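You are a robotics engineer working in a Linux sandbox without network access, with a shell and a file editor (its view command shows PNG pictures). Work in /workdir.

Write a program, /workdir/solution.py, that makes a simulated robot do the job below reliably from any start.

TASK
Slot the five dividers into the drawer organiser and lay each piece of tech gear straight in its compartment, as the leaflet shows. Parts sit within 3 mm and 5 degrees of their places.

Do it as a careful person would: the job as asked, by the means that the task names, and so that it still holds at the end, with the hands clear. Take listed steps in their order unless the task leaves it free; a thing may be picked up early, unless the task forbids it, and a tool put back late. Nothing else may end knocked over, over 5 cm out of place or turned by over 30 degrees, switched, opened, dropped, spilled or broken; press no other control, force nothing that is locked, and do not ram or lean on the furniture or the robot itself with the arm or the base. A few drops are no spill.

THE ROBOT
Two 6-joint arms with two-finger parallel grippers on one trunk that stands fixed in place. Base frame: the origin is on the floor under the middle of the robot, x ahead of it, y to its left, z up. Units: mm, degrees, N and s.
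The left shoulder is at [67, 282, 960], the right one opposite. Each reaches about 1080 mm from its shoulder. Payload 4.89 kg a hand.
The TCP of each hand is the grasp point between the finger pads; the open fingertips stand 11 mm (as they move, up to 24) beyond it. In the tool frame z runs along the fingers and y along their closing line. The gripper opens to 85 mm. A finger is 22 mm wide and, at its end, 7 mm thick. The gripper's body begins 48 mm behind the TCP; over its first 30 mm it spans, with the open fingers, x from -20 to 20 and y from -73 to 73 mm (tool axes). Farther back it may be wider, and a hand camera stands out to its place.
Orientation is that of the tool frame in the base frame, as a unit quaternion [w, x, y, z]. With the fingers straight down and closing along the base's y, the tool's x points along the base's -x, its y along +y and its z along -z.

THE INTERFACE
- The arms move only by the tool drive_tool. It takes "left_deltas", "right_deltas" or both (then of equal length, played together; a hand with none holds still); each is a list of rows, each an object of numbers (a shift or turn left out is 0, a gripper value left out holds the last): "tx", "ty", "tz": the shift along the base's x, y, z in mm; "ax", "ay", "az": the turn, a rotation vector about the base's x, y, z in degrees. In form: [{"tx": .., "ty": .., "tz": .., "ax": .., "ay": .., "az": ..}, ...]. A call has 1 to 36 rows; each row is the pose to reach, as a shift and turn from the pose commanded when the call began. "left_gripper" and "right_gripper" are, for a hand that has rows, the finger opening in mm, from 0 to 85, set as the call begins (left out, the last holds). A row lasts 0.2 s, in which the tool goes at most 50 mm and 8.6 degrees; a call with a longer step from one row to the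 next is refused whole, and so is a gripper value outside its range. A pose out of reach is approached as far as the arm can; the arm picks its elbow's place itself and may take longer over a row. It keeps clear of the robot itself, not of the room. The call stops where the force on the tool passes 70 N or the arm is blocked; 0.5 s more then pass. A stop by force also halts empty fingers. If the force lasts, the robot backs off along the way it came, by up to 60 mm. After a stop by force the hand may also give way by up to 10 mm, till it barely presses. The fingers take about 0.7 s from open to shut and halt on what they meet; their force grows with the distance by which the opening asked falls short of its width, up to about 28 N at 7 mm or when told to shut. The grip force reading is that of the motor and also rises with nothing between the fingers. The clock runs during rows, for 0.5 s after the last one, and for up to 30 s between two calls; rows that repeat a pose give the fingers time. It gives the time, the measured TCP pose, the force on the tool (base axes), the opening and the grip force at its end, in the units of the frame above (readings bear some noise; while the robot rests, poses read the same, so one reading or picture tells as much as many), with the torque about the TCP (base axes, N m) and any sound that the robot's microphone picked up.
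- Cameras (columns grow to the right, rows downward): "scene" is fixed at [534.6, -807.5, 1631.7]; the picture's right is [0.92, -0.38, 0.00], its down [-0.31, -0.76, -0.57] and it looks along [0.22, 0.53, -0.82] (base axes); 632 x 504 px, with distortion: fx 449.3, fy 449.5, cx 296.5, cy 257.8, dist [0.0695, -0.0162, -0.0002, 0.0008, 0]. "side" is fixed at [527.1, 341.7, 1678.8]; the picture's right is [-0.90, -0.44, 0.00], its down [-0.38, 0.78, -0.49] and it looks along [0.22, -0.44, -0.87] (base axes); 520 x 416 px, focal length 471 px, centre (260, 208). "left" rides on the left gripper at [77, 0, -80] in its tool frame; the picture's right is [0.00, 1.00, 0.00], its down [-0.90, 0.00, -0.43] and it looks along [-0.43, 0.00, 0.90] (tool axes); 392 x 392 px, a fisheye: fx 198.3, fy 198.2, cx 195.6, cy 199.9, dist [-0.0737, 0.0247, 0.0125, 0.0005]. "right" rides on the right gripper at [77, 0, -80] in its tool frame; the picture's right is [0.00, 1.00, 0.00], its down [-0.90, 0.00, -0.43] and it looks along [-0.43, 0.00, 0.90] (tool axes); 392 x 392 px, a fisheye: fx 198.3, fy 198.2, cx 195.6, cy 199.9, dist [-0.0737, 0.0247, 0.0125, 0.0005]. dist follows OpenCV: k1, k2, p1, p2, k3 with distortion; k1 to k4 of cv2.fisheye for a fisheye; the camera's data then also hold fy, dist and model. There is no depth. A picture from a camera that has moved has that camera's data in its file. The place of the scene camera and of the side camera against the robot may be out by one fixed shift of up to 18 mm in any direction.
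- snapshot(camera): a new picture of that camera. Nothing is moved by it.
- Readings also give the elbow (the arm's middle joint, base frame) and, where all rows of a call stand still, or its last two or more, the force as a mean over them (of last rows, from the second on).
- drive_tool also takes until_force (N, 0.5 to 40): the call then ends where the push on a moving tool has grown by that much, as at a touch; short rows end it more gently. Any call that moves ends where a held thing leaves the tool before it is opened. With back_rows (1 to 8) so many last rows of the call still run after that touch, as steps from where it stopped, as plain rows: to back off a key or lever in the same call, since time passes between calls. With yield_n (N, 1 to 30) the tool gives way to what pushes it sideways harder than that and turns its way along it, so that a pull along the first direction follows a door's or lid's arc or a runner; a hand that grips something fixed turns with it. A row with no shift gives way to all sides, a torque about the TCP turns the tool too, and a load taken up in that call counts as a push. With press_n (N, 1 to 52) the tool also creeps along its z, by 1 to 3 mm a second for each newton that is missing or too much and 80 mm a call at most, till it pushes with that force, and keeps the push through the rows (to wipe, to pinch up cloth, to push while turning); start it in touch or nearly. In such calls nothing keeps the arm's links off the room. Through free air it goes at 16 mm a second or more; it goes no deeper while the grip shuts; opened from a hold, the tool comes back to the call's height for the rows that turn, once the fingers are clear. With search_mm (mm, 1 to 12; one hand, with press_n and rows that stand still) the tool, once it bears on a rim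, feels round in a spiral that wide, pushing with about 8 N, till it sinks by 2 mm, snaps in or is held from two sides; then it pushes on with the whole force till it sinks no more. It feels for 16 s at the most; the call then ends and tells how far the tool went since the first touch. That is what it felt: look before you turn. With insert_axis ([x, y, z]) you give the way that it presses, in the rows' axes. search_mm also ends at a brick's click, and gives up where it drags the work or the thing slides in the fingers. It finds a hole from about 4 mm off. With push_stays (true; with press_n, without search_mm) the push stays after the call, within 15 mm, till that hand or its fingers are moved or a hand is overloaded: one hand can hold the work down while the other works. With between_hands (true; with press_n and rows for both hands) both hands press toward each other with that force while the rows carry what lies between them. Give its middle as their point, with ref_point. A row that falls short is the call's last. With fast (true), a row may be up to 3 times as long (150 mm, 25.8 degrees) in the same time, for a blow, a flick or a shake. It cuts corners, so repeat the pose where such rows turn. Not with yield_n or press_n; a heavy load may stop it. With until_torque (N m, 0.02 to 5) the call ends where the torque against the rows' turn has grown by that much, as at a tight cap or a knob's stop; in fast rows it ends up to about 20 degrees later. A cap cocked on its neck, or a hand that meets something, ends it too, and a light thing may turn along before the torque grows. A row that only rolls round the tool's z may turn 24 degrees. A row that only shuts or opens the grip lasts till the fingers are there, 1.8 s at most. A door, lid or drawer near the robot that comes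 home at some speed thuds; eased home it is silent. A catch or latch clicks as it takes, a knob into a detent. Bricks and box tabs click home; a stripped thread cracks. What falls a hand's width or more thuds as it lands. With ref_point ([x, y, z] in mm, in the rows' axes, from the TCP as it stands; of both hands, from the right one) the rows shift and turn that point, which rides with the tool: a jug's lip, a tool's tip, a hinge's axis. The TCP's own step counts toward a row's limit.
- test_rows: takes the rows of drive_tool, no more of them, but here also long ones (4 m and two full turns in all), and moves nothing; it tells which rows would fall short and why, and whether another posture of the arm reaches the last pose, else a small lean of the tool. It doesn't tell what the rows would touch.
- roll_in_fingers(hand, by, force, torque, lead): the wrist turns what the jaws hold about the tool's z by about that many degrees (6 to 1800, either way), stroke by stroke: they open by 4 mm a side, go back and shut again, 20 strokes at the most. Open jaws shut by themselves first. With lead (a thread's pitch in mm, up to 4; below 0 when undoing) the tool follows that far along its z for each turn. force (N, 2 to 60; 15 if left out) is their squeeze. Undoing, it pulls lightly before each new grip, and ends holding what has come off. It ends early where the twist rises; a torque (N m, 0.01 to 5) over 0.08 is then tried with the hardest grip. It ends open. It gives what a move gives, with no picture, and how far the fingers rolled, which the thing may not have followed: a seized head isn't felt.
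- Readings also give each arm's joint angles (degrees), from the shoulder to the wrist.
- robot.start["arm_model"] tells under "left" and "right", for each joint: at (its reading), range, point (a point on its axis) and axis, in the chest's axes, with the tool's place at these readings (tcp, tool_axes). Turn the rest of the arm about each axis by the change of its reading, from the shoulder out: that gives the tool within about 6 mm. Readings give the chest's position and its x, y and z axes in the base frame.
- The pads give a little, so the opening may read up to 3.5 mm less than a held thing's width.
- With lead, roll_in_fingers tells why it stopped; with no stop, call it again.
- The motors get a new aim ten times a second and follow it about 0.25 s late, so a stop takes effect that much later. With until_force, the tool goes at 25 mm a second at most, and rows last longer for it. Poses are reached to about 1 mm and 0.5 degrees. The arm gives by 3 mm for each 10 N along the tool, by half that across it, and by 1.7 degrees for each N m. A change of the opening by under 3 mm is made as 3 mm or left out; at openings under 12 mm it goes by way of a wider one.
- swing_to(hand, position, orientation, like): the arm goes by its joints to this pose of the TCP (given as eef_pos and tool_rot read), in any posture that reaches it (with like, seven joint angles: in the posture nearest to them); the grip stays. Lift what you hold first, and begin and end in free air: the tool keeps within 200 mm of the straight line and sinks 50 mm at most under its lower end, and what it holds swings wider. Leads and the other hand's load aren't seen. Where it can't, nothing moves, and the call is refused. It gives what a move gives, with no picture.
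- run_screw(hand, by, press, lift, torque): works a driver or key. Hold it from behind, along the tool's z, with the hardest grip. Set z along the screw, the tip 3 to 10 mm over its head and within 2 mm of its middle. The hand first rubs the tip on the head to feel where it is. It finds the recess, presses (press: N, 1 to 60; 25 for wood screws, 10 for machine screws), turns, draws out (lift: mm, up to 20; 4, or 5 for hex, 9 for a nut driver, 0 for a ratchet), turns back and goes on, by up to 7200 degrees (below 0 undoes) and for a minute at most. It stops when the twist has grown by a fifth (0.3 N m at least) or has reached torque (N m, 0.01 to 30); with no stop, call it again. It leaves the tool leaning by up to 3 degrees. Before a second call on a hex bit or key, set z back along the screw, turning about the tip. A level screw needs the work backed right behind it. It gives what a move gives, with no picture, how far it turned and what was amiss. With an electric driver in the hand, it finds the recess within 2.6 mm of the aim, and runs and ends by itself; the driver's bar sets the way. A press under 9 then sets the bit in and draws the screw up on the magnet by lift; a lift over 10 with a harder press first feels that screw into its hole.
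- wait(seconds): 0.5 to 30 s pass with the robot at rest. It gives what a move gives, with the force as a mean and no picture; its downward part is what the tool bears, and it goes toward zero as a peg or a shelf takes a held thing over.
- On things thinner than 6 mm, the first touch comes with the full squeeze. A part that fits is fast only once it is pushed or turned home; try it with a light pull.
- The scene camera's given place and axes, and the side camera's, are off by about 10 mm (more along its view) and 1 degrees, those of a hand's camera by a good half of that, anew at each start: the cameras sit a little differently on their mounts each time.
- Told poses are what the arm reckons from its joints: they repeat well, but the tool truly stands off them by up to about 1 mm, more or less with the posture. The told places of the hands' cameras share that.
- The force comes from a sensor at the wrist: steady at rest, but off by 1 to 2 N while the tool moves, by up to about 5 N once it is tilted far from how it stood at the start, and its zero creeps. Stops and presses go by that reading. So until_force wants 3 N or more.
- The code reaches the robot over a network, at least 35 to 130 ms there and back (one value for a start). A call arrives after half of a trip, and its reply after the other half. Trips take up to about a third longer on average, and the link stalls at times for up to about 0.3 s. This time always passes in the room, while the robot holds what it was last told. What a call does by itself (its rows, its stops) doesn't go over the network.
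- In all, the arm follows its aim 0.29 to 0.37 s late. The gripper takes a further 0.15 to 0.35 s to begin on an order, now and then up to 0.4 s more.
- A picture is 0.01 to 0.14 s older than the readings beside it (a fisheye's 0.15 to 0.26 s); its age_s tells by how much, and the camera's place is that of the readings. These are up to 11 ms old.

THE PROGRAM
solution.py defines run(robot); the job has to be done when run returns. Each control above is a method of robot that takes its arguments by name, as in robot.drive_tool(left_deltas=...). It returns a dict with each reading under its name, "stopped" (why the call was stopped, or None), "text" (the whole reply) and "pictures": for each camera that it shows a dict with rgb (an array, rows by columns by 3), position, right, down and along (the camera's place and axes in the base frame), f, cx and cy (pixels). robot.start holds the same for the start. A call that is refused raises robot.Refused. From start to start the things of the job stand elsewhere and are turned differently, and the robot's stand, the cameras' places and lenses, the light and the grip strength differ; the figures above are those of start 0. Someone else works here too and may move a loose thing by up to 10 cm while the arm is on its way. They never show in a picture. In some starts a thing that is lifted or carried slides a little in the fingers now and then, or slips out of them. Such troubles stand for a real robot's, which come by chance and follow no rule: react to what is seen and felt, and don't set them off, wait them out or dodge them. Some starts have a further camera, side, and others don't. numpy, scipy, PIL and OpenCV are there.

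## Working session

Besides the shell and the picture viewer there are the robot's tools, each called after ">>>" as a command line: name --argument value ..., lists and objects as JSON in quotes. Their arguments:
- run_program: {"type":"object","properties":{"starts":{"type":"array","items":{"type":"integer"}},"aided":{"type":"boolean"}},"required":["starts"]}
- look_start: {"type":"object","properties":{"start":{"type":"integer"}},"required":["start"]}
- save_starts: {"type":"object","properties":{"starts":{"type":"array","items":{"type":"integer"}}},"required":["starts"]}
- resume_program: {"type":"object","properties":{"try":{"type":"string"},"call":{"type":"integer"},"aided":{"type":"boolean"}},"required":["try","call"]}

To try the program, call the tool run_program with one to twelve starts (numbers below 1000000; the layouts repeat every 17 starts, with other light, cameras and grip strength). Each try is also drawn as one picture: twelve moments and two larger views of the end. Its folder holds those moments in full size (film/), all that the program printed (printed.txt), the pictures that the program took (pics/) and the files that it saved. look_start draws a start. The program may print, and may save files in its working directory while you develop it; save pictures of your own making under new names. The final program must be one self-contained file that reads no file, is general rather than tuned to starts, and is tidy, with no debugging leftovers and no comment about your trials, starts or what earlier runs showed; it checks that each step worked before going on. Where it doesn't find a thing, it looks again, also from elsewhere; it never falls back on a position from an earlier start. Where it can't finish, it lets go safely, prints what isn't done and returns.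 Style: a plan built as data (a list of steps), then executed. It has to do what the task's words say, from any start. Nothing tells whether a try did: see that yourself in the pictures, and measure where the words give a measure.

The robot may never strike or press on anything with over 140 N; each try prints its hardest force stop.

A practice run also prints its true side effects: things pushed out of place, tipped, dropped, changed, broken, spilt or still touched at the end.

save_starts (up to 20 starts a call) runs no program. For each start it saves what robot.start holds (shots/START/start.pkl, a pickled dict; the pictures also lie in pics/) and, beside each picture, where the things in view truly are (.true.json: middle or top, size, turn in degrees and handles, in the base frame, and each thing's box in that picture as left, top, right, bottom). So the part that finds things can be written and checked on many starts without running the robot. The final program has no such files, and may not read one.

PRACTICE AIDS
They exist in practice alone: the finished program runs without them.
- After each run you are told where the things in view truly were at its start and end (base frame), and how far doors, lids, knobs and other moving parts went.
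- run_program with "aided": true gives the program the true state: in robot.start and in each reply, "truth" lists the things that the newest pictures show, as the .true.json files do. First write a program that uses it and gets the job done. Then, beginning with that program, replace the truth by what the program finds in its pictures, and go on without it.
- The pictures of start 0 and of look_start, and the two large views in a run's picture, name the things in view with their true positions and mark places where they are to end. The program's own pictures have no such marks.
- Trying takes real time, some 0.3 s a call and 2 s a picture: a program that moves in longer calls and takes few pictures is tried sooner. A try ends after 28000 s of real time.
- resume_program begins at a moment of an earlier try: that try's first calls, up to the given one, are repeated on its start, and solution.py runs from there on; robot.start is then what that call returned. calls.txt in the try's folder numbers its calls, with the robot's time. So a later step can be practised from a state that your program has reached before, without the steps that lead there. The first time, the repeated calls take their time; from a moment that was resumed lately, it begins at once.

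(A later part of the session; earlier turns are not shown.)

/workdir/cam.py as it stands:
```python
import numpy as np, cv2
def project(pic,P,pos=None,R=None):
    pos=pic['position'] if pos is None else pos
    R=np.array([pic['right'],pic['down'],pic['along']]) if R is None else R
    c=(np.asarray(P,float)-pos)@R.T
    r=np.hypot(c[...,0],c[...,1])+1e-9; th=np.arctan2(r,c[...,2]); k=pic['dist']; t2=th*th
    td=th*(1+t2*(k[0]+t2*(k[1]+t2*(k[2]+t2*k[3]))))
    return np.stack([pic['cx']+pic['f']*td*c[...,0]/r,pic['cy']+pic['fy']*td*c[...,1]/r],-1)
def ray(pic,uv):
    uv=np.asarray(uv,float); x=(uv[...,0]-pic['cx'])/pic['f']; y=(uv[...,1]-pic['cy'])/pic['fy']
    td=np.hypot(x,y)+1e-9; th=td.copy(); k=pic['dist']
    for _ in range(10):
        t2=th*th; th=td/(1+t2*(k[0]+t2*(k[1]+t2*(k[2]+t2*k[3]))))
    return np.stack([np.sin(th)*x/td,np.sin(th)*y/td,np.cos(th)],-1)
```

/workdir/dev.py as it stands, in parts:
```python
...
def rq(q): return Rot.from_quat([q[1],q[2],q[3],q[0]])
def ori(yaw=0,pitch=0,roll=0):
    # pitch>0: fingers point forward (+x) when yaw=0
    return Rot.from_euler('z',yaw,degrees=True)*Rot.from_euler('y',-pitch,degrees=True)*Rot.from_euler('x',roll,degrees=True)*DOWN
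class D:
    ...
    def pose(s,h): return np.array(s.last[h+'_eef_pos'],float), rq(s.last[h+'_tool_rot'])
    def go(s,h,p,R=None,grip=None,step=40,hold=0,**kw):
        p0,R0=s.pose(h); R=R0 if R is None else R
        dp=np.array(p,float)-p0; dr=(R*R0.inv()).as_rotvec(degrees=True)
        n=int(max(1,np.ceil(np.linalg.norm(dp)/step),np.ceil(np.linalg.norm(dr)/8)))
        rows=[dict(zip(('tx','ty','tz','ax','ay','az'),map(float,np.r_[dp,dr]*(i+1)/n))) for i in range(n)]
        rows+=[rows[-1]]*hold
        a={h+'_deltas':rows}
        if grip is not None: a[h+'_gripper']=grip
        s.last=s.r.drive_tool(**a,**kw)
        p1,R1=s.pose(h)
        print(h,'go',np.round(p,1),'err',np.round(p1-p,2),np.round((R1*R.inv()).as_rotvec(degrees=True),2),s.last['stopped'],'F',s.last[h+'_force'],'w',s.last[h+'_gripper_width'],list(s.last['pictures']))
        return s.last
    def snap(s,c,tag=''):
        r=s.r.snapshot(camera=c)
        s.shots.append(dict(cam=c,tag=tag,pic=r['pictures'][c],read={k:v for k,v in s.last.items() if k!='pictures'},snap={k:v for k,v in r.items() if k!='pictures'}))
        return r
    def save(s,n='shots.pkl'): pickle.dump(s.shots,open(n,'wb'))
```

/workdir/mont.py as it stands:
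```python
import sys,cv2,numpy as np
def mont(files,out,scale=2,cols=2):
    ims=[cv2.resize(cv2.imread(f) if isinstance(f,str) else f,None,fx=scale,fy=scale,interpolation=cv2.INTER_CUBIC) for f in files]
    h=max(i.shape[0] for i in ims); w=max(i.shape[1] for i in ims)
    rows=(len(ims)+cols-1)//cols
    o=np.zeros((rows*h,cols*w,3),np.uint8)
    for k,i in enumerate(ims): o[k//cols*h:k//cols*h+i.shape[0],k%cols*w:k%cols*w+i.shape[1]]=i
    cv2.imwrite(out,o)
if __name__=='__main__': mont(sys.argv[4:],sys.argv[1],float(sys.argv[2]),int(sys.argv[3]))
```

```bash
cd /workdir; head -24 runs/005_start2/printed.txt
```

```text
big [-0.3  0.7 -0.1] [-0.11  0.   -0.11] [-0.3, -0.5, 0.5] [0.09, -0.04, -0.02] 85.2 0.1 None 2.3
zero [-0.3  0.3 -0.4] [ 0.    0.   -0.11] [-0.1, -0.5, 0.3] [0.08, -0.01, -0.01] 85.2 0.0 None 3.1
zero [-0.3  0.3 -0.4] [ 0.    0.   -0.11] [-0.2, -0.4, 0.3] [0.07, -0.04, -0.01] 85.2 0.2 None 4.0
zero [-0.3  0.3 -0.4] [ 0.    0.   -0.11] [-0.3, -0.3, 0.2] [0.04, -0.04, -0.01] 85.2 0.0 None 4.9
wait [-0.3  0.3 -0.4] [ 0.    0.   -0.11] [-0.1, -0.3, 0.1] [0.04, -0.01, 0.0] 85.2 0.0 None 6.5
0.3 [ 0.4  0.  -0.4] [ 0.    0.   -0.11] [-0.3, -0.5, 0.0] [0.08, -0.05, -0.03] 85.2 0.0 None 7.4
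0.3 [ 0.1  0.1 -0.4] [ 0.    0.   -0.11] [-0.2, -0.6, 0.1] [0.09, -0.03, -0.02] 85.2 0.1 None 8.2
0.3 [-0.2  0.1 -0.4] [ 0.    0.   -0.11] [-0.3, -0.6, 0.3] [0.09, -0.04, -0.02] 85.2 0.0 None 9.1
0.3 [-0.5  0.1 -0.4] [ 0.    0.   -0.11] [-0.3, -0.6, 0.2] [0.08, -0.05, -0.03] 85.2 0.0 None 10.0
0.3 [ 0.4 -0.1 -0.4] [ 0.    0.   -0.11] [-0.5, -0.7, 0.3] [0.08, -0.09, -0.01] 85.2 0.1 None 10.9
2 [ 0.1 -0.2 -0.5] [ 0.    0.   -0.11] [-0.3, -0.4, 0.5] [0.05, -0.05, 0.0] 85.2 0.1 None 11.8
2 [-0.1  0.  -0.5] [ 0.    0.   -0.11] [-0.5, -0.4, 0.1] [0.07, -0.09, 0.0] 85.2 0.0 None 12.6
2 [ 0.1 -0.1  0.6] [ 0.    0.   -0.11] [-0.4, -0.4, 0.5] [0.06, -0.07, 0.0] 85.2 0.0 None 13.5
2 [0.  0.1 0.5] [ 0.    0.   -0.11] [-0.4, -0.2, 0.5] [0.03, -0.06, 0.01] 85.2 0.0 None 14.4
8 [ 0.2  0.2 -0.1] [ 0.   -0.11 -0.11] [-0.6, -0.5, 0.2] [0.09, -0.08, 0.0] 85.2 0.1 None 15.3
8 [ 0.  -0.1 -0.6] [ 0.    0.   -0.11] [-0.4, -0.2, 0.3] [0.04, -0.05, 0.0] 85.2 0.0 None 16.1
8 [0.3 0.2 0. ] [ 0.   -0.11 -0.11] [-0.4, -0.1, 0.3] [0.02, -0.05, 0.0] 85.2 0.1 None 17.0
8 [0.1 0.2 0.1] [ 0.    0.   -0.11] [-0.5, -0.6, 0.5] [0.07, -0.05, 0.0] 85.2 0.1 None 17.9
50 [0.1 0.3 0.1] [ 0.    0.   -0.11] [-0.6, -0.6, -0.1] [0.07, -0.08, -0.02] 85.2 0.0 None 19.4
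50 [-0.1  0.2 -0.2] [ 0.    0.   -0.11] [-0.3, -0.1, 0.2] [0.02, -0.04, 0.0] 85.2 0.1 None 20.8
50 [ 0.5  0.6 -0.4] [ 0.    0.   -0.11] [-0.5, -0.7, 0.1] [0.09, -0.07, 0.0] 85.2 0.1 None 22.3
50 [-0.3  0.5  0.1] [0. 0. 0.] [-0.3, -0.4, 0.1] [0.04, -0.03, 0.0] 85.2 0.1 None 23.8
open 85 [-0.2  0.5 -0.2] [ 0.    0.   -0.11] [-0.4, -0.4, 0.4] [0.06, -0.05, 0.04] 85.2 0.2 None 25.9
touch [ 0.3  0.6 10.2] [ 0.    0.   -0.11] [-0.2, -0.3, 0.4] [0.05, -0.05, -0.01] 85.2 0.2 stopped in row 13 (right hand): the force on the tool changed by as much as was asked; the commanded pose now lies on the row's line, as far along as the tool got 29.1
```

```bash
cd /workdir; grep -A1 touch runs/005_start2/printed.txt | grep '^\['
cat > edg.py <<'EOF'
import numpy as np, cv2
from cam import project
from scipy.spatial.transform import Rotation as Rot
from scipy.ndimage import map_coordinates
from scipy.optimize import least_squares
def campose(pic,he):
    R=np.array([pic['right'],pic['down'],pic['along']])
    U,_,V=np.linalg.svd(R); R=U@V
    return pic['position']+he[:3]@R, Rot.from_rotvec(np.radians(he[3:6])).as_matrix()@R
def proj(pic,he,P): return project(pic,P,*campose(pic,he))
def tray_edges(g,step=6):
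    L,W,H,t=g[:4]; out=[]
    for kind,(a,b,z) in enumerate([(W/2,L/2,H),(W/2-t,L/2-t,H),(W/2,L/2,0)]):
        for n in ([1,0],[-1,0],[0,1],[0,-1]):
            n=np.array(n+[0.]); d=np.array([-n[1],n[0],0])
            half=182 if n[0] else 120
            s=np.arange(-half+10,half-9,step)
            P=n*(a if n[0] else b)+s[:,None]*d+[0,0,z]
            out.append(np.c_[P,np.tile(d,(len(s),1)),np.tile(n,(len(s),1)),np.full(len(s),kind)])
    return np.vstack(out)
def place(pose,P,vec=False):
    R=Rot.from_euler('z',pose[2],degrees=True).as_matrix()
    return P@R.T+(0 if vec else np.array([pose[0],pose[1],pose[3]]))
def sample(img,uv):
    return np.stack([map_coordinates(img[...,c],[uv[...,1],uv[...,0]],order=3,mode='nearest',prefilter=True) for c in range(3)],-1)
def finger_mask():
    m=np.zeros((392,392),np.uint8); cv2.circle(m,(196,200),205,1,-1)
    for s in (1,-1):
        p=np.array([[60,228],[92,228],[125,270],[200,270],[200,392],[0,392],[0,325],[70,325],[60,300]]); p[:,0]=196+s*p[:,0]
        cv2.fillPoly(m,[p],0)
    m[:4]=m[:,:4]=m[:,-4:]=0
    return m
MASK=finger_mask()
def measure(pic,he,pose,g,rng):
    E=tray_edges(g); P=place(pose,E[:,:3]); D=place(pose,E[:,3:6],1); N=place(pose,E[:,6:9],1); kind=E[:,9]
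    C=campose(pic,he)[0]; out=((C-P)*N).sum(1)
    uv=proj(pic,he,P); t=proj(pic,he,P+D)-uv; t/=np.linalg.norm(t,axis=1)[:,None]; n=np.c_[-t[:,1],t[:,0]]
    n*=np.sign(((proj(pic,he,P+N)-uv)*n).sum(1))[:,None]
    ok=np.where(kind==2,out>25,np.where(kind==0,(out<-5)|(out>25),True))
    typ=np.where(kind==0,np.where(out<0,0,1),np.where(kind==2,2,np.where(out<0,3,4)))
    iu=np.clip(uv.round().astype(int),0,391); ok&=MASK[iu[:,1],iu[:,0]]>0
    if rng>3: ok&=(typ==0)|(typ==2)
    s=np.arange(-rng-1,rng+1.01,.25)
    q=uv[:,None,None]+s[None,:,None,None]*n[:,None,None]+np.array([-1.5,-.5,.5,1.5])[None,None,:,None]*t[:,None,None]
    I=sample(pic['rgb'].astype(float),q).mean(2)
    G=(I[:,4:]-I[:,:-4]); s=s[2:-2]
    G=-G.mean(2)*np.where(typ>=3,-1,1)[:,None]
    k=G[:,1:-1].argmax(1)+1; i=np.arange(len(k)); a,b,c=G[i,k-1],G[i,k],G[i,k+1]
    off=s[k]+.25*np.clip((a-c)/(2*(a-2*b+c)-1e-9),-.5,.5)
    ok&=(b>8)&(b>=a)&(b>=c)
    return np.where(ok)[0],(uv+off[:,None]*n)[ok],n[ok],typ[ok],b[ok]
def fit(pics,pose,free_geo=False,he=None,verbose=True,types=(0,1,2,3,4)):
    x=np.r_[np.zeros(6) if he is None else he,pose,364,240,34,4,np.zeros(5)]
    for it,rng in enumerate((10,6,2.5,1.5,1.5)):
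        M=[measure(p,x[:6],x[6:10],x[10:14],rng) for p in pics]
        M=[tuple(a[np.isin(m[3],types)] for a in m) for m in M]
        x0=x.copy(); x0[:6]=0; x0[9]=740; x0[10:]=[364,240,34,4,0,0,0,0,0]
        sig=np.r_[[8]*3,[1]*3,50,50,10,(5 if free_geo else .7),([5]*4 if free_geo and it>1 else [.001]*4),[.3 if it>1 else .001]*5]
        def res(x,split=False):
            P=place(x[6:10],tray_edges(x[10:14])[:,:3])
            r=[((proj(p,x[:6],P[m[0]])-m[1])*m[2]).sum(1)+x[14:][m[3]] for p,m in zip(pics,M)]
            return r if split else np.r_[np.concatenate(r)/(.3 if rng<3 else 1.5),(x-x0)/sig]
        x=least_squares(res,x,loss='cauchy',max_nfev=15,x_scale=np.minimum(sig,1)).x
    if verbose:
        r=res(x,True)
        print('he',x[:6].round(2),'pose',x[6:10].round(2),'geo',x[10:14].round(2),'bias',x[14:].round(2))
        for a,m in zip(r,M): print('   ',[(int((m[3]==k).sum()),round(float(np.median(np.abs(a[m[3]==k]))),2),int(np.median(m[4][m[3]==k]))) if (m[3]==k).any() else None for k in range(5)])
    return x,M
if __name__=='__main__':
    import pickle
    from mont import mont
    S=pickle.load(open('runs/004_start2/shots.pkl','rb'))
    pics=[s['pic'] for s in S[:9]]
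    x,M=fit(pics,[732,-202,1,740])
    fit(pics,[732,-202,1,740],True)
    fit(pics,[732,-202,1,740],types=(0,))
    ims=[]
    for p,m in list(zip(pics,M))[:7:2]:
        im=cv2.resize(p['rgb'][:,:,::-1],None,fx=2,fy=2,interpolation=cv2.INTER_CUBIC)
        for u,k in zip(m[1],m[3]): cv2.circle(im,tuple(((u+.5)*2-.5).round().astype(int)),1,[(0,0,255),(0,255,0),(255,0,0),(255,0,255),(0,200,255)][k],-1)
        ims.append(im[:620])
    mont(ims,'v/a.png',1,2)
EOF
time python3 edg.py
```

```text
[731.8, -199.4, 755.2]
[731.6, -199.9, 763.0]
[732.2, -199.7, 766.8]
[732.1, -199.6, 768.3]
[732.1, -199.7, 768.6]
[732.3, -199.4, 768.2]
he [-0.83  1.71  1.23  0.56 -0.2   0.47] pose [ 731.62 -202.55    0.9   741.52] geo [364. 240.  34.   4.] bias [ 0.01  0.    0.   -0.37  0.  ]
    [(168, 0.18, 53), None, None, (107, 0.3, 34), None]
    [(159, 0.15, 66), None, None, (97, 0.3, 34), None]
    [(173, 0.17, 45), None, None, (102, 0.11, 37), None]
    [(185, 0.11, 35), None, None, (116, 0.1, 36), None]
    [(134, 0.11, 43), None, None, (76, 0.08, 30), None]
    [(127, 0.11, 51), None, None, (98, 0.15, 35), None]
    [(168, 0.15, 65), None, None, (112, 0.14, 33), None]
    [(185, 0.16, 41), None, None, (121, 0.09, 34), None]
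    [(163, 0.15, 37), None, None, (88, 0.18, 46), None]
he [-0.85  1.93  1.11  0.51 -0.2   0.47] pose [ 731.56 -202.53    0.9   740.69] geo [365.29 240.76  34.69   3.17] bias [-0.15  0.    0.   -1.04  0.  ]
    [(168, 0.16, 53), None, None, (104, 0.29, 35), None]
    [(159, 0.14, 66), None, None, (94, 0.25, 35), None]
    [(173, 0.16, 45), None, None, (101, 0.13, 38), None]
    [(185, 0.11, 35), None, None, (115, 0.08, 36), None]
    [(134, 0.1, 43), None, None, (76, 0.14, 31), None]
    [(127, 0.11, 51), None, None, (99, 0.14, 35), None]
    [(168, 0.14, 66), None, None, (105, 0.13, 33), None]
    [(185, 0.14, 41), None, None, (117, 0.1, 35), None]
    [(163, 0.15, 37), None, None, (84, 0.17, 48), None]
he [-0.91  2.05  1.26  0.48 -0.23  0.52] pose [ 731.63 -202.6     0.96  741.97] geo [364. 240.  34.   4.] bias [-0.12  0.    0.    0.    0.  ]
    [(168, 0.17, 53), None, None, None, None]
    [(159, 0.16, 64), None, None, None, None]
    [(173, 0.13, 45), None, None, None, None]
    [(185, 0.11, 35), None, None, None, None]
    [(134, 0.09, 43), None, None, None, None]
    [(127, 0.12, 50), None, None, None, None]
    [(168, 0.14, 66), None, None, None, None]
    [(185, 0.14, 41), None, None, None, None]
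    [(164, 0.11, 37), None, None, None, None]
real	0m6.551s
user	0m8.799s
sys	0m0.360s
```

View /workdir/v/a.png

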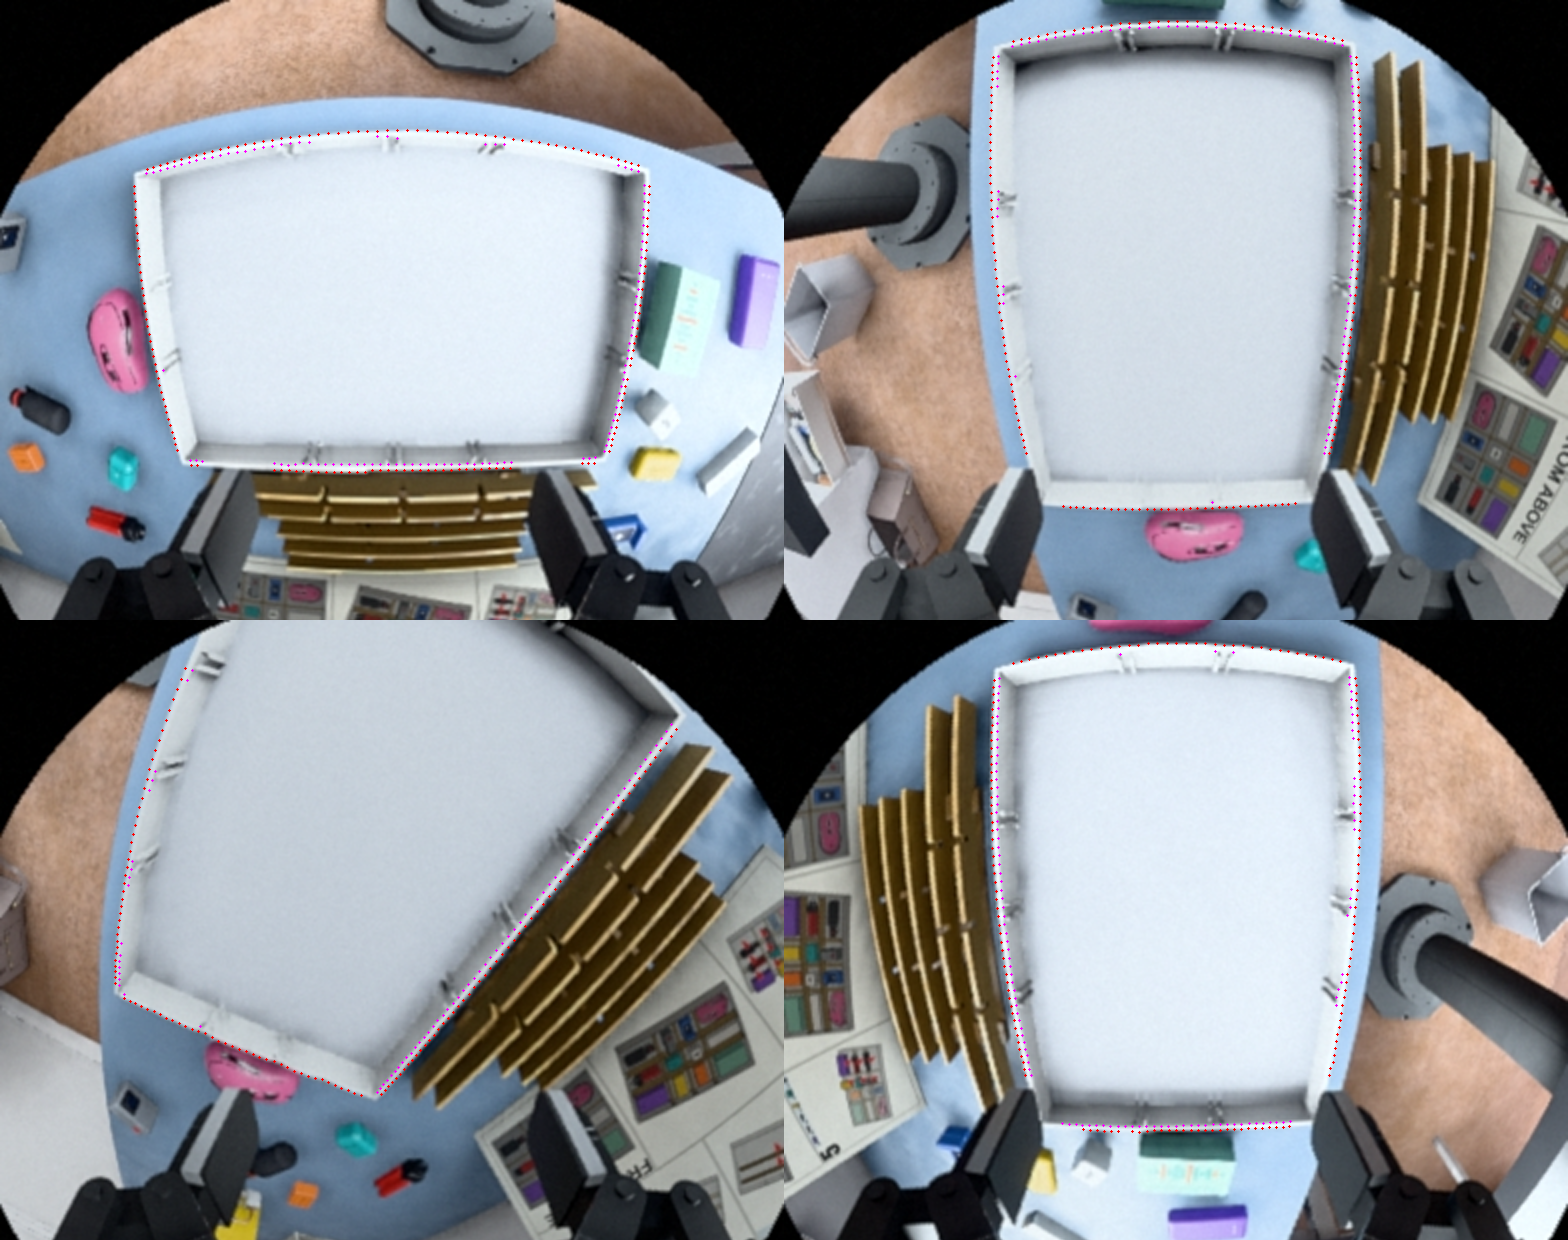

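```bash
cd /workdir
cat > meas.py <<'EOF'
from edg import *
import pickle
S=pickle.load(open('runs/004_start2/shots.pkl','rb'))
pics=[s['pic'] for s in S[:9]]+[S[i]['pic'] for i in (9,10,11,12,19,20)]
x,M=fit(pics,[732,-202,1,740],True,verbose=False); print(x.round(2))
x,M=fit(pics,[732,-202,1,740],False,verbose=False,types=(0,)); print(x.round(2))
def rect(pic,o,a,b,ra,rb,sc,pose=None,gain=1,tick=2):
    A,B=np.meshgrid(np.arange(*ra,1/sc),np.arange(*rb,-1/sc))
    P=np.array(o)+A[...,None]*a+B[...,None]*b
    uv=proj(pic,x[:6],place(x[6:10] if pose is None else pose,P)).astype(np.float32)
    im=cv2.remap(pic['rgb'][:,:,::-1],uv[...,0],uv[...,1],cv2.INTER_CUBIC); im=np.clip(im*gain,0,255).astype(np.uint8)
    for u in range(int(ra[0]),int(ra[1]),tick):
        X=int((u-ra[0])*sc); cv2.line(im,(X,0),(X,6),(0,0,255))
        if u%(2*tick)==0: cv2.putText(im,str(u),(X-8,18),0,.33,(0,0,255))
    for v in range(int(rb[0]),int(rb[1]),-tick):
        Y=int((rb[0]-v)*sc); cv2.line(im,(0,Y),(6,Y),(0,0,255))
        if v%(2*tick)==0: cv2.putText(im,str(v),(8,Y+4),0,.33,(0,0,255))
    return im
if __name__=='__main__':
    ex,ey,ez=np.eye(3)
    a=rect(S[12]['pic'],[113,0,0],ey,ez,(-76,76),(38,-2),10)
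    b=rect(S[11]['pic'],[0,0,34],ey,ex,(-76,76),(126,108),10)
    c=rect(S[10]['pic'],[882-732-2,0,0],ey,ez,(-76,76),(36,10),10,pose=[732,-192,1,x[9]],gain=1.8)
    e=rect(S[20]['pic'],[0,-175,0],ex,ez,(-76,76),(38,-2),10)
    cv2.imwrite('v/a.png',np.vstack([a,b,c,e]))
EOF
python3 meas.py
```

```text
[-9.9000e-01  2.0000e+00  1.7500e+00  4.7000e-01 -2.6000e-01  5.7000e-01
  7.3162e+02 -2.0262e+02  1.0400e+00  7.4067e+02  3.6388e+02  2.3976e+02
  3.4670e+01  3.7900e+00 -0.0000e+00  0.0000e+00  0.0000e+00 -4.9000e-01
  0.0000e+00]
[-1.1000e+00  2.3900e+00  1.7700e+00  3.9000e-01 -2.8000e-01  5.6000e-01
  7.3163e+02 -2.0265e+02  1.0400e+00  7.4182e+02  3.6400e+02  2.4000e+02
  3.4000e+01  4.0000e+00 -1.9000e-01  0.0000e+00  0.0000e+00  0.0000e+00
  0.0000e+00]
```

View /workdir/v/a.png

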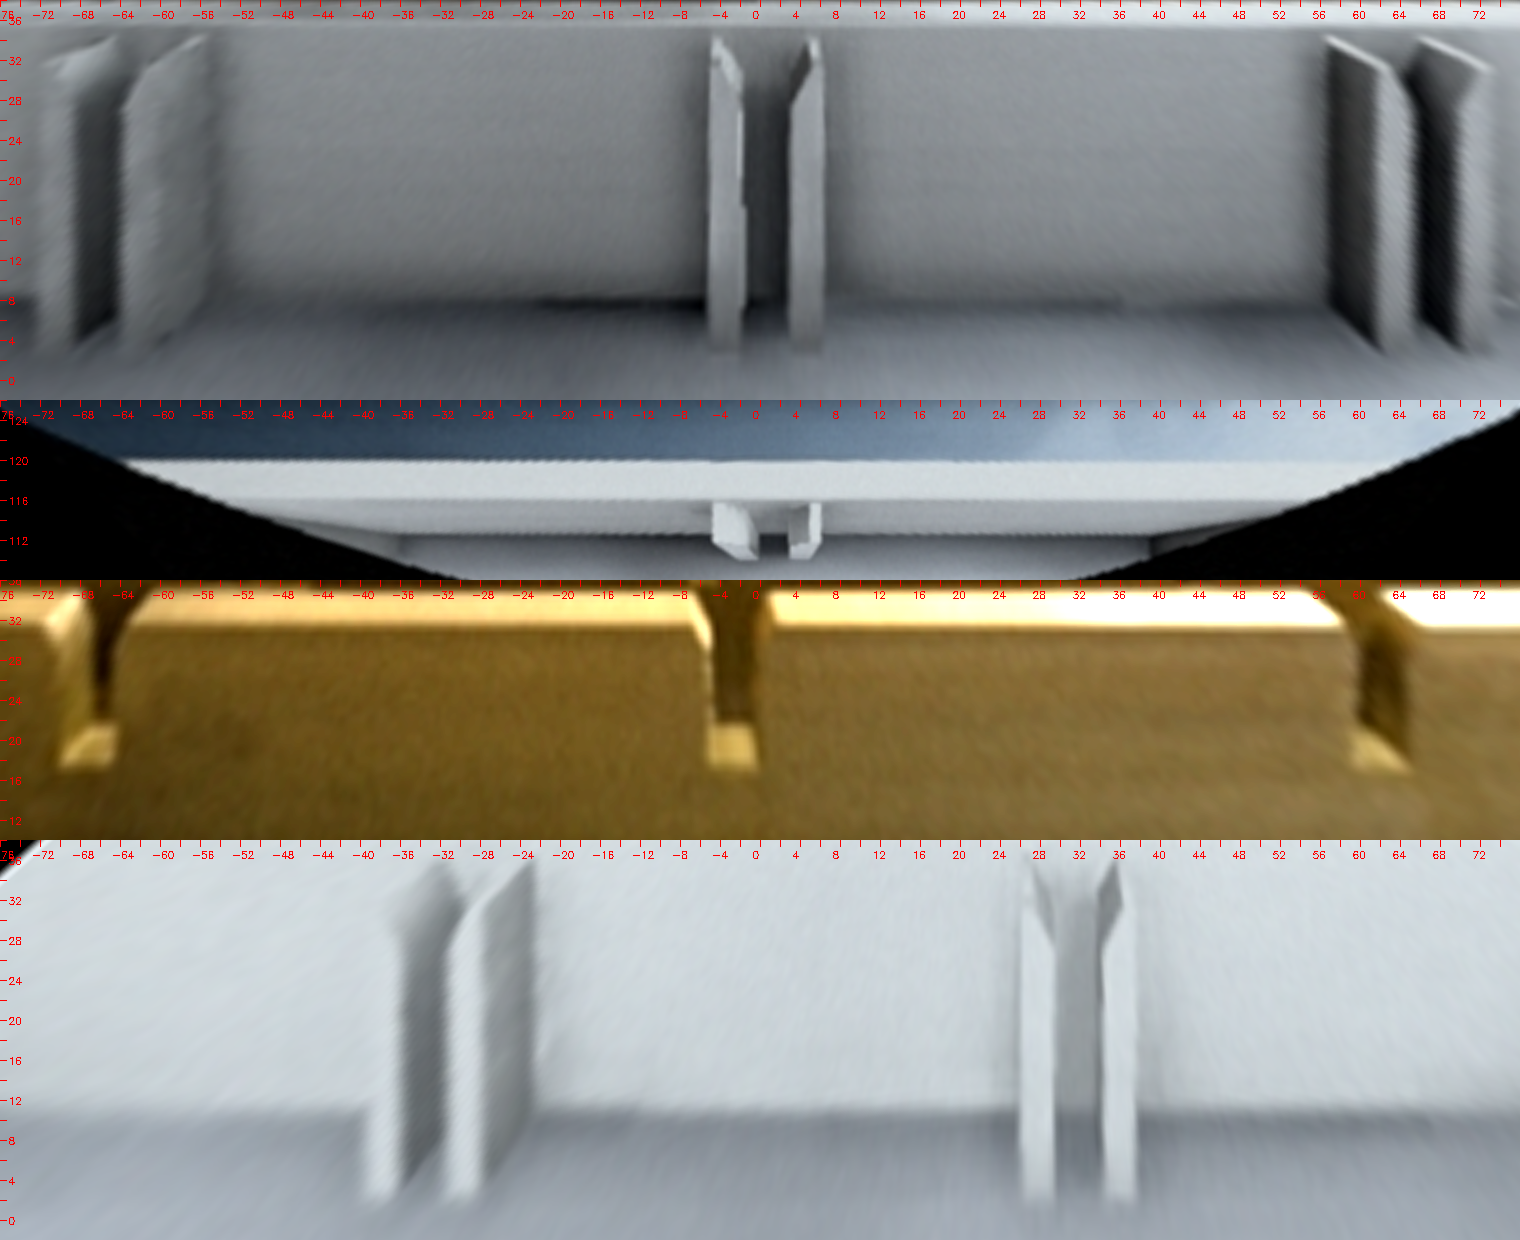

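```bash
cd /workdir
cat > solution.py <<'EOF'
import sys,os
sys.path.insert(0,'/workdir')
from dev import *
CAM=np.array([77,0,-80.])
def run(robot):
    d=D(robot)
    d.go('right',[770,-150,850],ori(0))
    for w in (85,65,45,30,14,0):
        d.go('right',[770,-150,850],ori(0),grip=w,hold=5); d.snap('right','w%d'%w)
    d.go('right',[760,-60,850],ori(0))
    d.go('left',[760,200,950],ori(-90,40))
    d.go('left',[760,90,950],ori(-90,65),hold=1); d.snap('left','side')
    d.go('right',[760,-60,850],ori(90),grip=14,hold=2); d.snap('left','back14')
    d.go('right',[760,-60,850],ori(90),grip=65,hold=5); d.snap('left','back65')
    d.go('left',[760,200,950],ori(-90,40))
    d.go('left',[600,400,1000],ori(0,0))
    for p,R in [([800,-560,950],ori(0,0)),([880,-480,950],ori(0,15)),([760,-640,950],ori(-90,0)),([900,-250,950],ori(0,15))]:
        d.go('right',p,R,grip=85,hold=1); d.snap('right','survey')
    d.save()
EOF
```

```text
(no output)
```

>>> run_program --starts '[5]'

```text
start 5: the program ran to its end; ended at 45 s after 31 calls; force stops 0; side effects: none; picture: runs/006_start5/film.png
truly, at the start (base frame, mm): drawer organiser middle [730.0, -212.0, 757.0], turned -95.0 degrees; long divider middle [890.0, -210.0, 758.0], turned -90.0 degrees; long divider middle [914.0, -210.0, 758.0], turned -90.0 degrees; short divider middle [938.0, -210.0, 758.0], turned -90.0 degrees; short divider middle [962.0, -210.0, 758.0], turned -90.0 degrees; short divider middle [986.0, -210.0, 758.0], turned -90.0 degrees; pink travel mouse middle [697.0, -517.0, 755.0], turned 1.0 degrees; green clip microphone carton middle [711.0, 101.0, 757.0], turned -159.0 degrees; purple power bank middle [970.0, 75.0, 752.0], turned -92.0 degrees; mini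 shotgun microphone middle [642.0, -624.0, 757.0], turned 104.0 degrees; white watch strap carton middle [843.0, 93.0, 752.0], turned -144.0 degrees; folded red tripod middle [859.0, -676.0, 753.0], turned -155.0 degrees; blue phone clamp middle [618.0, 85.0, 756.0], turned -72.0 degrees; orange battery case middle [764.0, -682.0, 750.0], turned -174.0 degrees; grey action camera middle [893.0, -554.0, 761.0], turned 41.0 degrees; yellow card safe middle [849.0, 186.0, 750.0], turned 28.0 degrees
truly, at the end (base frame, mm): drawer organiser middle [730.0, -212.0, 757.0], turned -95.0 degrees; long divider middle [890.0, -210.0, 758.0], turned -90.0 degrees; long divider middle [914.0, -210.0, 758.0], turned -90.0 degrees; short divider middle [938.0, -210.0, 758.0], turned -90.0 degrees; short divider middle [962.0, -210.0, 758.0], turned -90.0 degrees; short divider middle [986.0, -210.0, 758.0], turned -90.0 degrees; pink travel mouse middle [697.0, -517.0, 755.0], turned 1.0 degrees; green clip microphone carton middle [711.0, 101.0, 757.0], turned -159.0 degrees; purple power bank middle [970.0, 75.0, 752.0], turned -92.0 degrees; mini shotgun microphone middle [642.0, -624.0, 757.0], turned 104.0 degrees; white watch strap carton middle [843.0, 93.0, 752.0], turned -144.0 degrees; folded red tripod middle [859.0, -676.0, 753.0], turned -155.0 degrees; blue phone clamp middle [618.0, 85.0, 756.0], turned -72.0 degrees; orange battery case middle [764.0, -682.0, 750.0], turned -174.0 degrees; grey action camera middle [893.0, -554.0, 761.0], turned 41.0 degrees; yellow card safe middle [849.0, 186.0, 750.0], turned 28.0 degrees
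right go [ 770 -150  850] err [-0.3 -0.3  0.2] [-0.11  0.    0.  ] None F [-0.5, -0.7, -0.5] w 85.2 []
right go [ 770 -150  850] err [-0.1  0.7  0. ] [-0.11  0.    0.  ] None F [-0.7, -0.3, 0.0] w 85.2 []
right go [ 770 -150  850] err [-0.1  0.6  0. ] [ 0.34 -0.11  0.  ] None F [-0.2, -0.8, -0.7] w 65.2 []
right go [ 770 -150  850] err [ 0.6 -0.9 -0.1] [-0.11  0.    0.  ] None F [-0.8, -1.0, -0.5] w 45.2 []
right go [ 770 -150  850] err [0.1 0.6 0.1] [-0.11  0.    0.  ] None F [-0.6, -0.6, -0.5] w 30.4 []
right go [ 770 -150  850] err [-0.1 -0.3  0.1] [-0.11  0.    0.  ] None F [-0.8, -0.9, -0.1] w 14.4 []
right go [ 770 -150  850] err [-0.1 -0.3  0.1] [-0.11  0.    0.  ] None F [-1.1, -0.8, -0.3] w 0.0 []
right go [760 -60 850] err [ 0.2  0.3 -0.1] [ 0.34 -0.11  0.  ] None F [-0.2, -1.5, -0.3] w 0.0 []
left go [760 200 950] err [ 0.2 -0.4 -0.3] [-0.2  -0.21 -0.1 ] None F [0.0, -0.6, 1.6] w 85.2 []
left go [760  90 950] err [-0.4  0.1  0.4] [ 0.43  0.16 -0.2 ] None F [1.1, 0.2, 1.9] w 85.2 []
right go [760 -60 850] err [0.  0.1 0.3] [0. 0. 0.] None F [-0.8, 0.0, -0.5] w 14.0 []
right go [760 -60 850] err [0.  0.1 0.2] [ 0.    0.   -0.16] None F [-1.2, -0.5, 0.1] w 65.2 []
left go [760 200 950] err [0.4 0.6 0.3] [-0.46  0.16  0.2 ] None F [0.7, -0.3, 1.1] w 85.2 []
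left go [ 600  400 1000] err [ 0.3 -0.2 -0.4] [ 0.    0.   -0.23] None F [-0.1, 0.1, 0.2] w 85.2 []
right go [ 800 -560  950] err [-0.5 -0.4 -0.2] [-0.11  0.    0.57] None F [-0.3, 0.0, -0.5] w 85.2 []
right go [ 880 -480  950] err [0.4 0.8 0. ] [ 0.01  0.3  -0.11] None F [-0.8, -0.7, -0.6] w 85.2 []
right go [ 760 -640  950] err [ 0.1 -0.5 -0.2] [-0.08 -0.24 -0.16] None F [-0.2, 0.1, -0.6] w 85.2 []
right go [ 900 -250  950] err [-0.4  0.6 -0.4] [-0.2  -0.06 -0.26] None F [-0.3, -0.7, -0.5] w 85.2 []
```

```bash
cd /workdir; cat > grip.py <<'EOF'
import pickle,cv2,numpy as np
from cam import *
from dev import rq
from mont import mont
S=pickle.load(open('runs/006_start5/shots.pkl','rb'))
def rect(s,a,b,o=(0,0,0),ra=(-130,130),rb=(-260,40),sc=2):
    p=np.array(s['read']['right_eef_pos']); R=rq(s['read']['right_tool_rot'])
    A,B=np.meshgrid(np.arange(*ra,1/sc),np.arange(*rb,1/sc))
    P=p+R.apply((np.array(o)+A[...,None]*a+B[...,None]*b).reshape(-1,3)).reshape(A.shape+(3,))
    uv=project(s['pic'],P).astype(np.float32)
    im=cv2.remap(s['pic']['rgb'][:,:,::-1],uv[...,0],uv[...,1],cv2.INTER_CUBIC); im=(255*(im/255.)**.6).astype(np.uint8)
    for u in range(-120,121,20): X=int((u-ra[0])*sc); cv2.line(im,(X,0),(X,im.shape[0]),(0,200,0) if u==0 else (90,160,90)); cv2.putText(im,str(u),(X-8,12),0,.35,(0,0,255))
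    for v in range(-240,41,20): Y=int((v-rb[0])*sc); cv2.line(im,(0,Y),(im.shape[1],Y),(90,160,90)); cv2.putText(im,str(v),(0,Y),0,.35,(0,0,255))
    return im
ex,ey,ez=np.eye(3)
mont([rect(S[6],ex,ez),rect(S[7],ey,ez,(-10,0,0)),rect(S[8],ey,ez,(-10,0,0))],'v/a.png',1,3)
ims=[]
for s in S[:6]:
    im=(255*(s['pic']['rgb'][200:,:,::-1]/255.)**.6).astype(np.uint8); ims.append(im)
mont(ims,'v/b.png',1.3,3)
mont([s['pic']['rgb'][:330,:,::-1] for s in S[9:]],'v/c.png',1.3,2)
EOF
python3 grip.py
```

```text
(no output)
```

View /workdir/v/a.png

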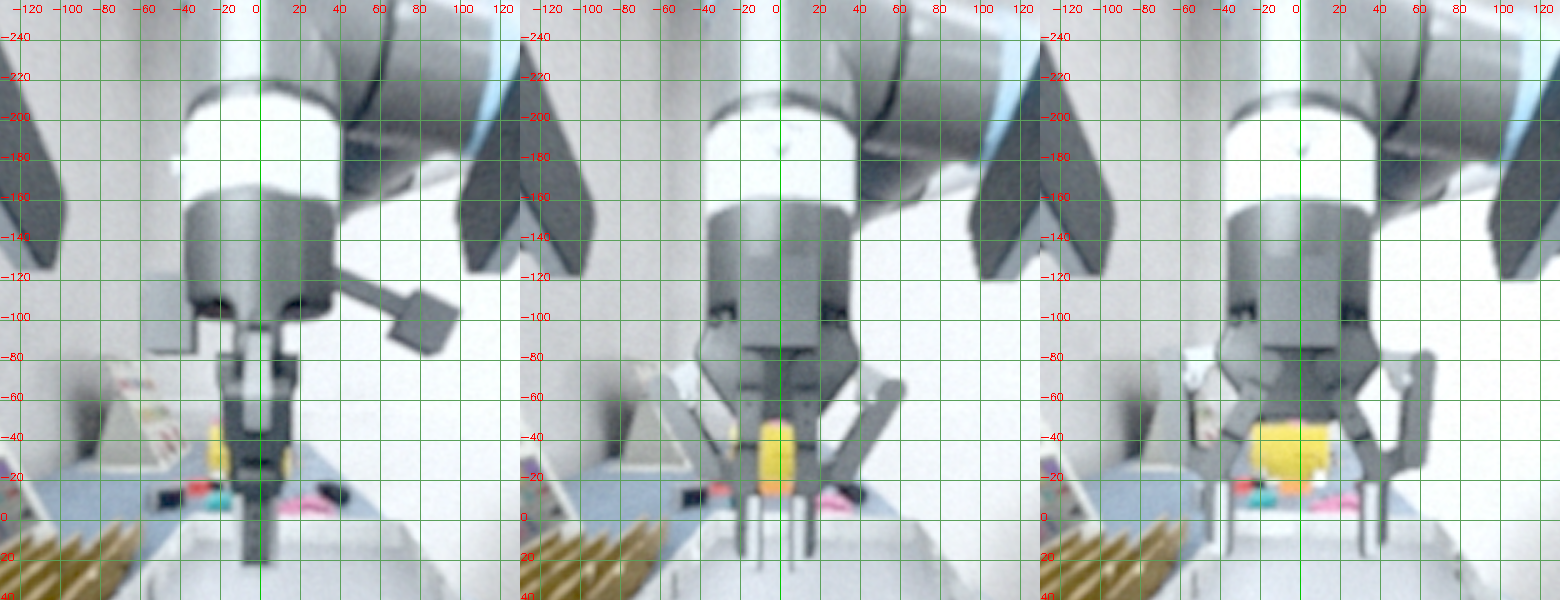

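View /workdir/v/b.png

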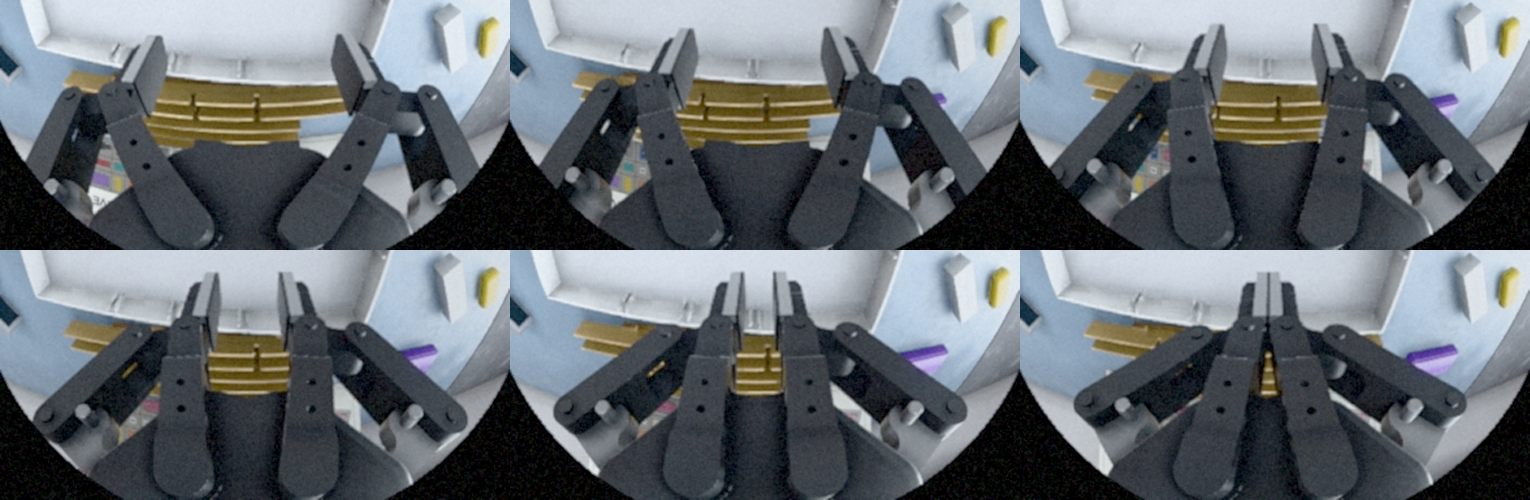

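View /workdir/v/c.png

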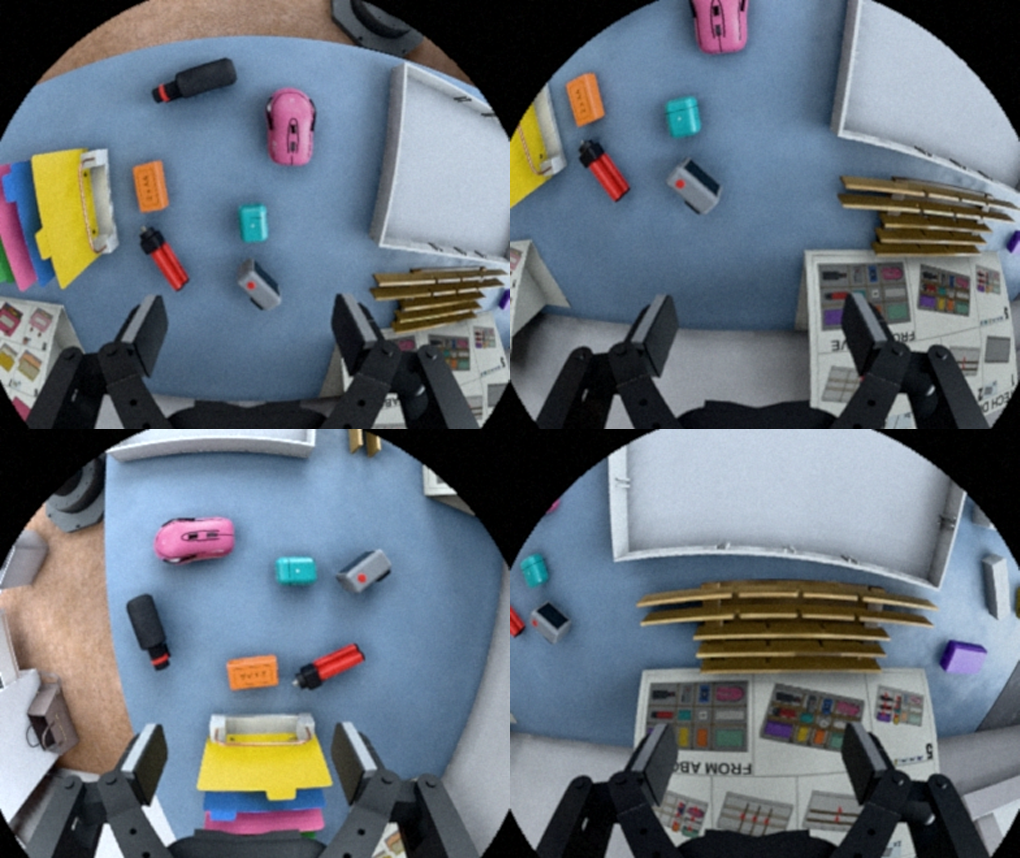

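```bash
cd /workdir
cat > obst.py <<'EOF'
import pickle,cv2,numpy as np
from cam import *
from mont import mont
def rays(pic,uv):
    return ray(pic,uv)@np.array([pic['right'],pic['down'],pic['along']])
def tri(obs):
    A=np.zeros((3,3));b=np.zeros(3)
    for pic,uv in obs:
        d=rays(pic,np.array(uv,float)); M=np.eye(3)-np.outer(d,d); A+=M; b+=M@pic['position']
    return np.linalg.solve(A,b)
def onz(pic,uv,z):
    d=rays(pic,np.array(uv,float)); return pic['position']+d*(z-pic['position'][2])/d[2]
S=pickle.load(open('runs/006_start5/shots.pkl','rb'))[9:]
P=[s['pic'] for s in S]
f=lambda k,x,y:(P[k],((x-510*(k%2))/1.3,(y-429*(k//2))/1.3))
print('card top near',tri([f(0,33,156),f(2,198,787)]).round(), 'far',tri([f(0,58,288),f(2,332,786)]).round())
print('base near',onz(*f(0,107,151),760).round(),onz(*f(2,211,716),760).round(),'far',onz(*f(0,118,247),760).round(),onz(*f(2,313,715),760).round())
print('leaflet foot R',tri([f(1,806,252),f(3,637,673)]).round(),tri([f(1,806,252),f(2,426,495)]).round(),'L',onz(*f(3,925,671),742).round())
print('leaflet up',tri([f(1,807,350),f(3,635,748)]).round(), 'FROM ABOVE bottom-right grid',tri([f(1,821,328),f(3,648,749)]).round(),tri([f(1,819,264),f(3,650,683)]).round())
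print('wall foot',onz(*f(1,720,330),740).round(),'table front',onz(*f(0,280,37),740).round(), 'next leaflet',onz(*f(1,528,243),742).round(),onz(*f(1,570,306),742).round())
# top views from scene/side cameras
def proj2(pic,X):
    c=(X-pic['position'])@np.array([pic['right'],pic['down'],pic['along']]).T
    x,y=c[...,0]/c[...,2],c[...,1]/c[...,2]
    if 'dist' in pic:
        k=pic['dist']; r2=x*x+y*y; s=1+k[0]*r2+k[1]*r2*r2; x,y=x*s,y*s
    return np.stack([pic['cx']+pic['f']*x,pic['cy']+pic.get('fy',pic['f'])*y],-1)
ims=[]
for s in (1,3,6,7,9,10,11,12,13,14,15,16):
    d=pickle.load(open(f'shots/{s}/start.pkl','rb')); pic=d['pictures']['scene']
    Y,X=np.meshgrid(np.arange(480,-860,-2.6),np.arange(1230,560,-2.6))
    uv=proj2(pic,np.stack([X,Y,X*0+742],-1)).astype(np.float32)
    im=cv2.remap(pic['rgb'][:,:,::-1],uv[...,0],uv[...,1],cv2.INTER_LINEAR)
    for y in (300,0,-400,-730): cv2.line(im,(int((480-y)/2.6),0),(int((480-y)/2.6),300),(0,0,255))
    for x in (1010,600): cv2.line(im,(0,int((1230-x)/2.6)),(600,int((1230-x)/2.6)),(0,0,255))
    cv2.putText(im,str(s),(5,20),0,.7,(0,255,255),2); ims.append(im)
mont(ims,'v/a.png',1,3)
EOF
python3 obst.py
```

```text
card top near [ 703. -757.  858.] far [ 844. -771.  850.]
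base near [ 712. -735.  760.] [ 707. -730.  760.] far [ 835. -735.  760.] [ 834. -730.  760.]
leaflet foot R [ 992. -426.  750.] [ 979. -429.  759.] L [996.  -9. 742.]
leaflet up [1064. -425.  839.] FROM ABOVE bottom-right grid [1062. -407.  824.] [1007. -408.  756.]
wall foot [1184. -564.  740.] table front [ 581. -534.  740.] next leaflet [ 967. -931.  742.] [1145. -918.  742.]
```

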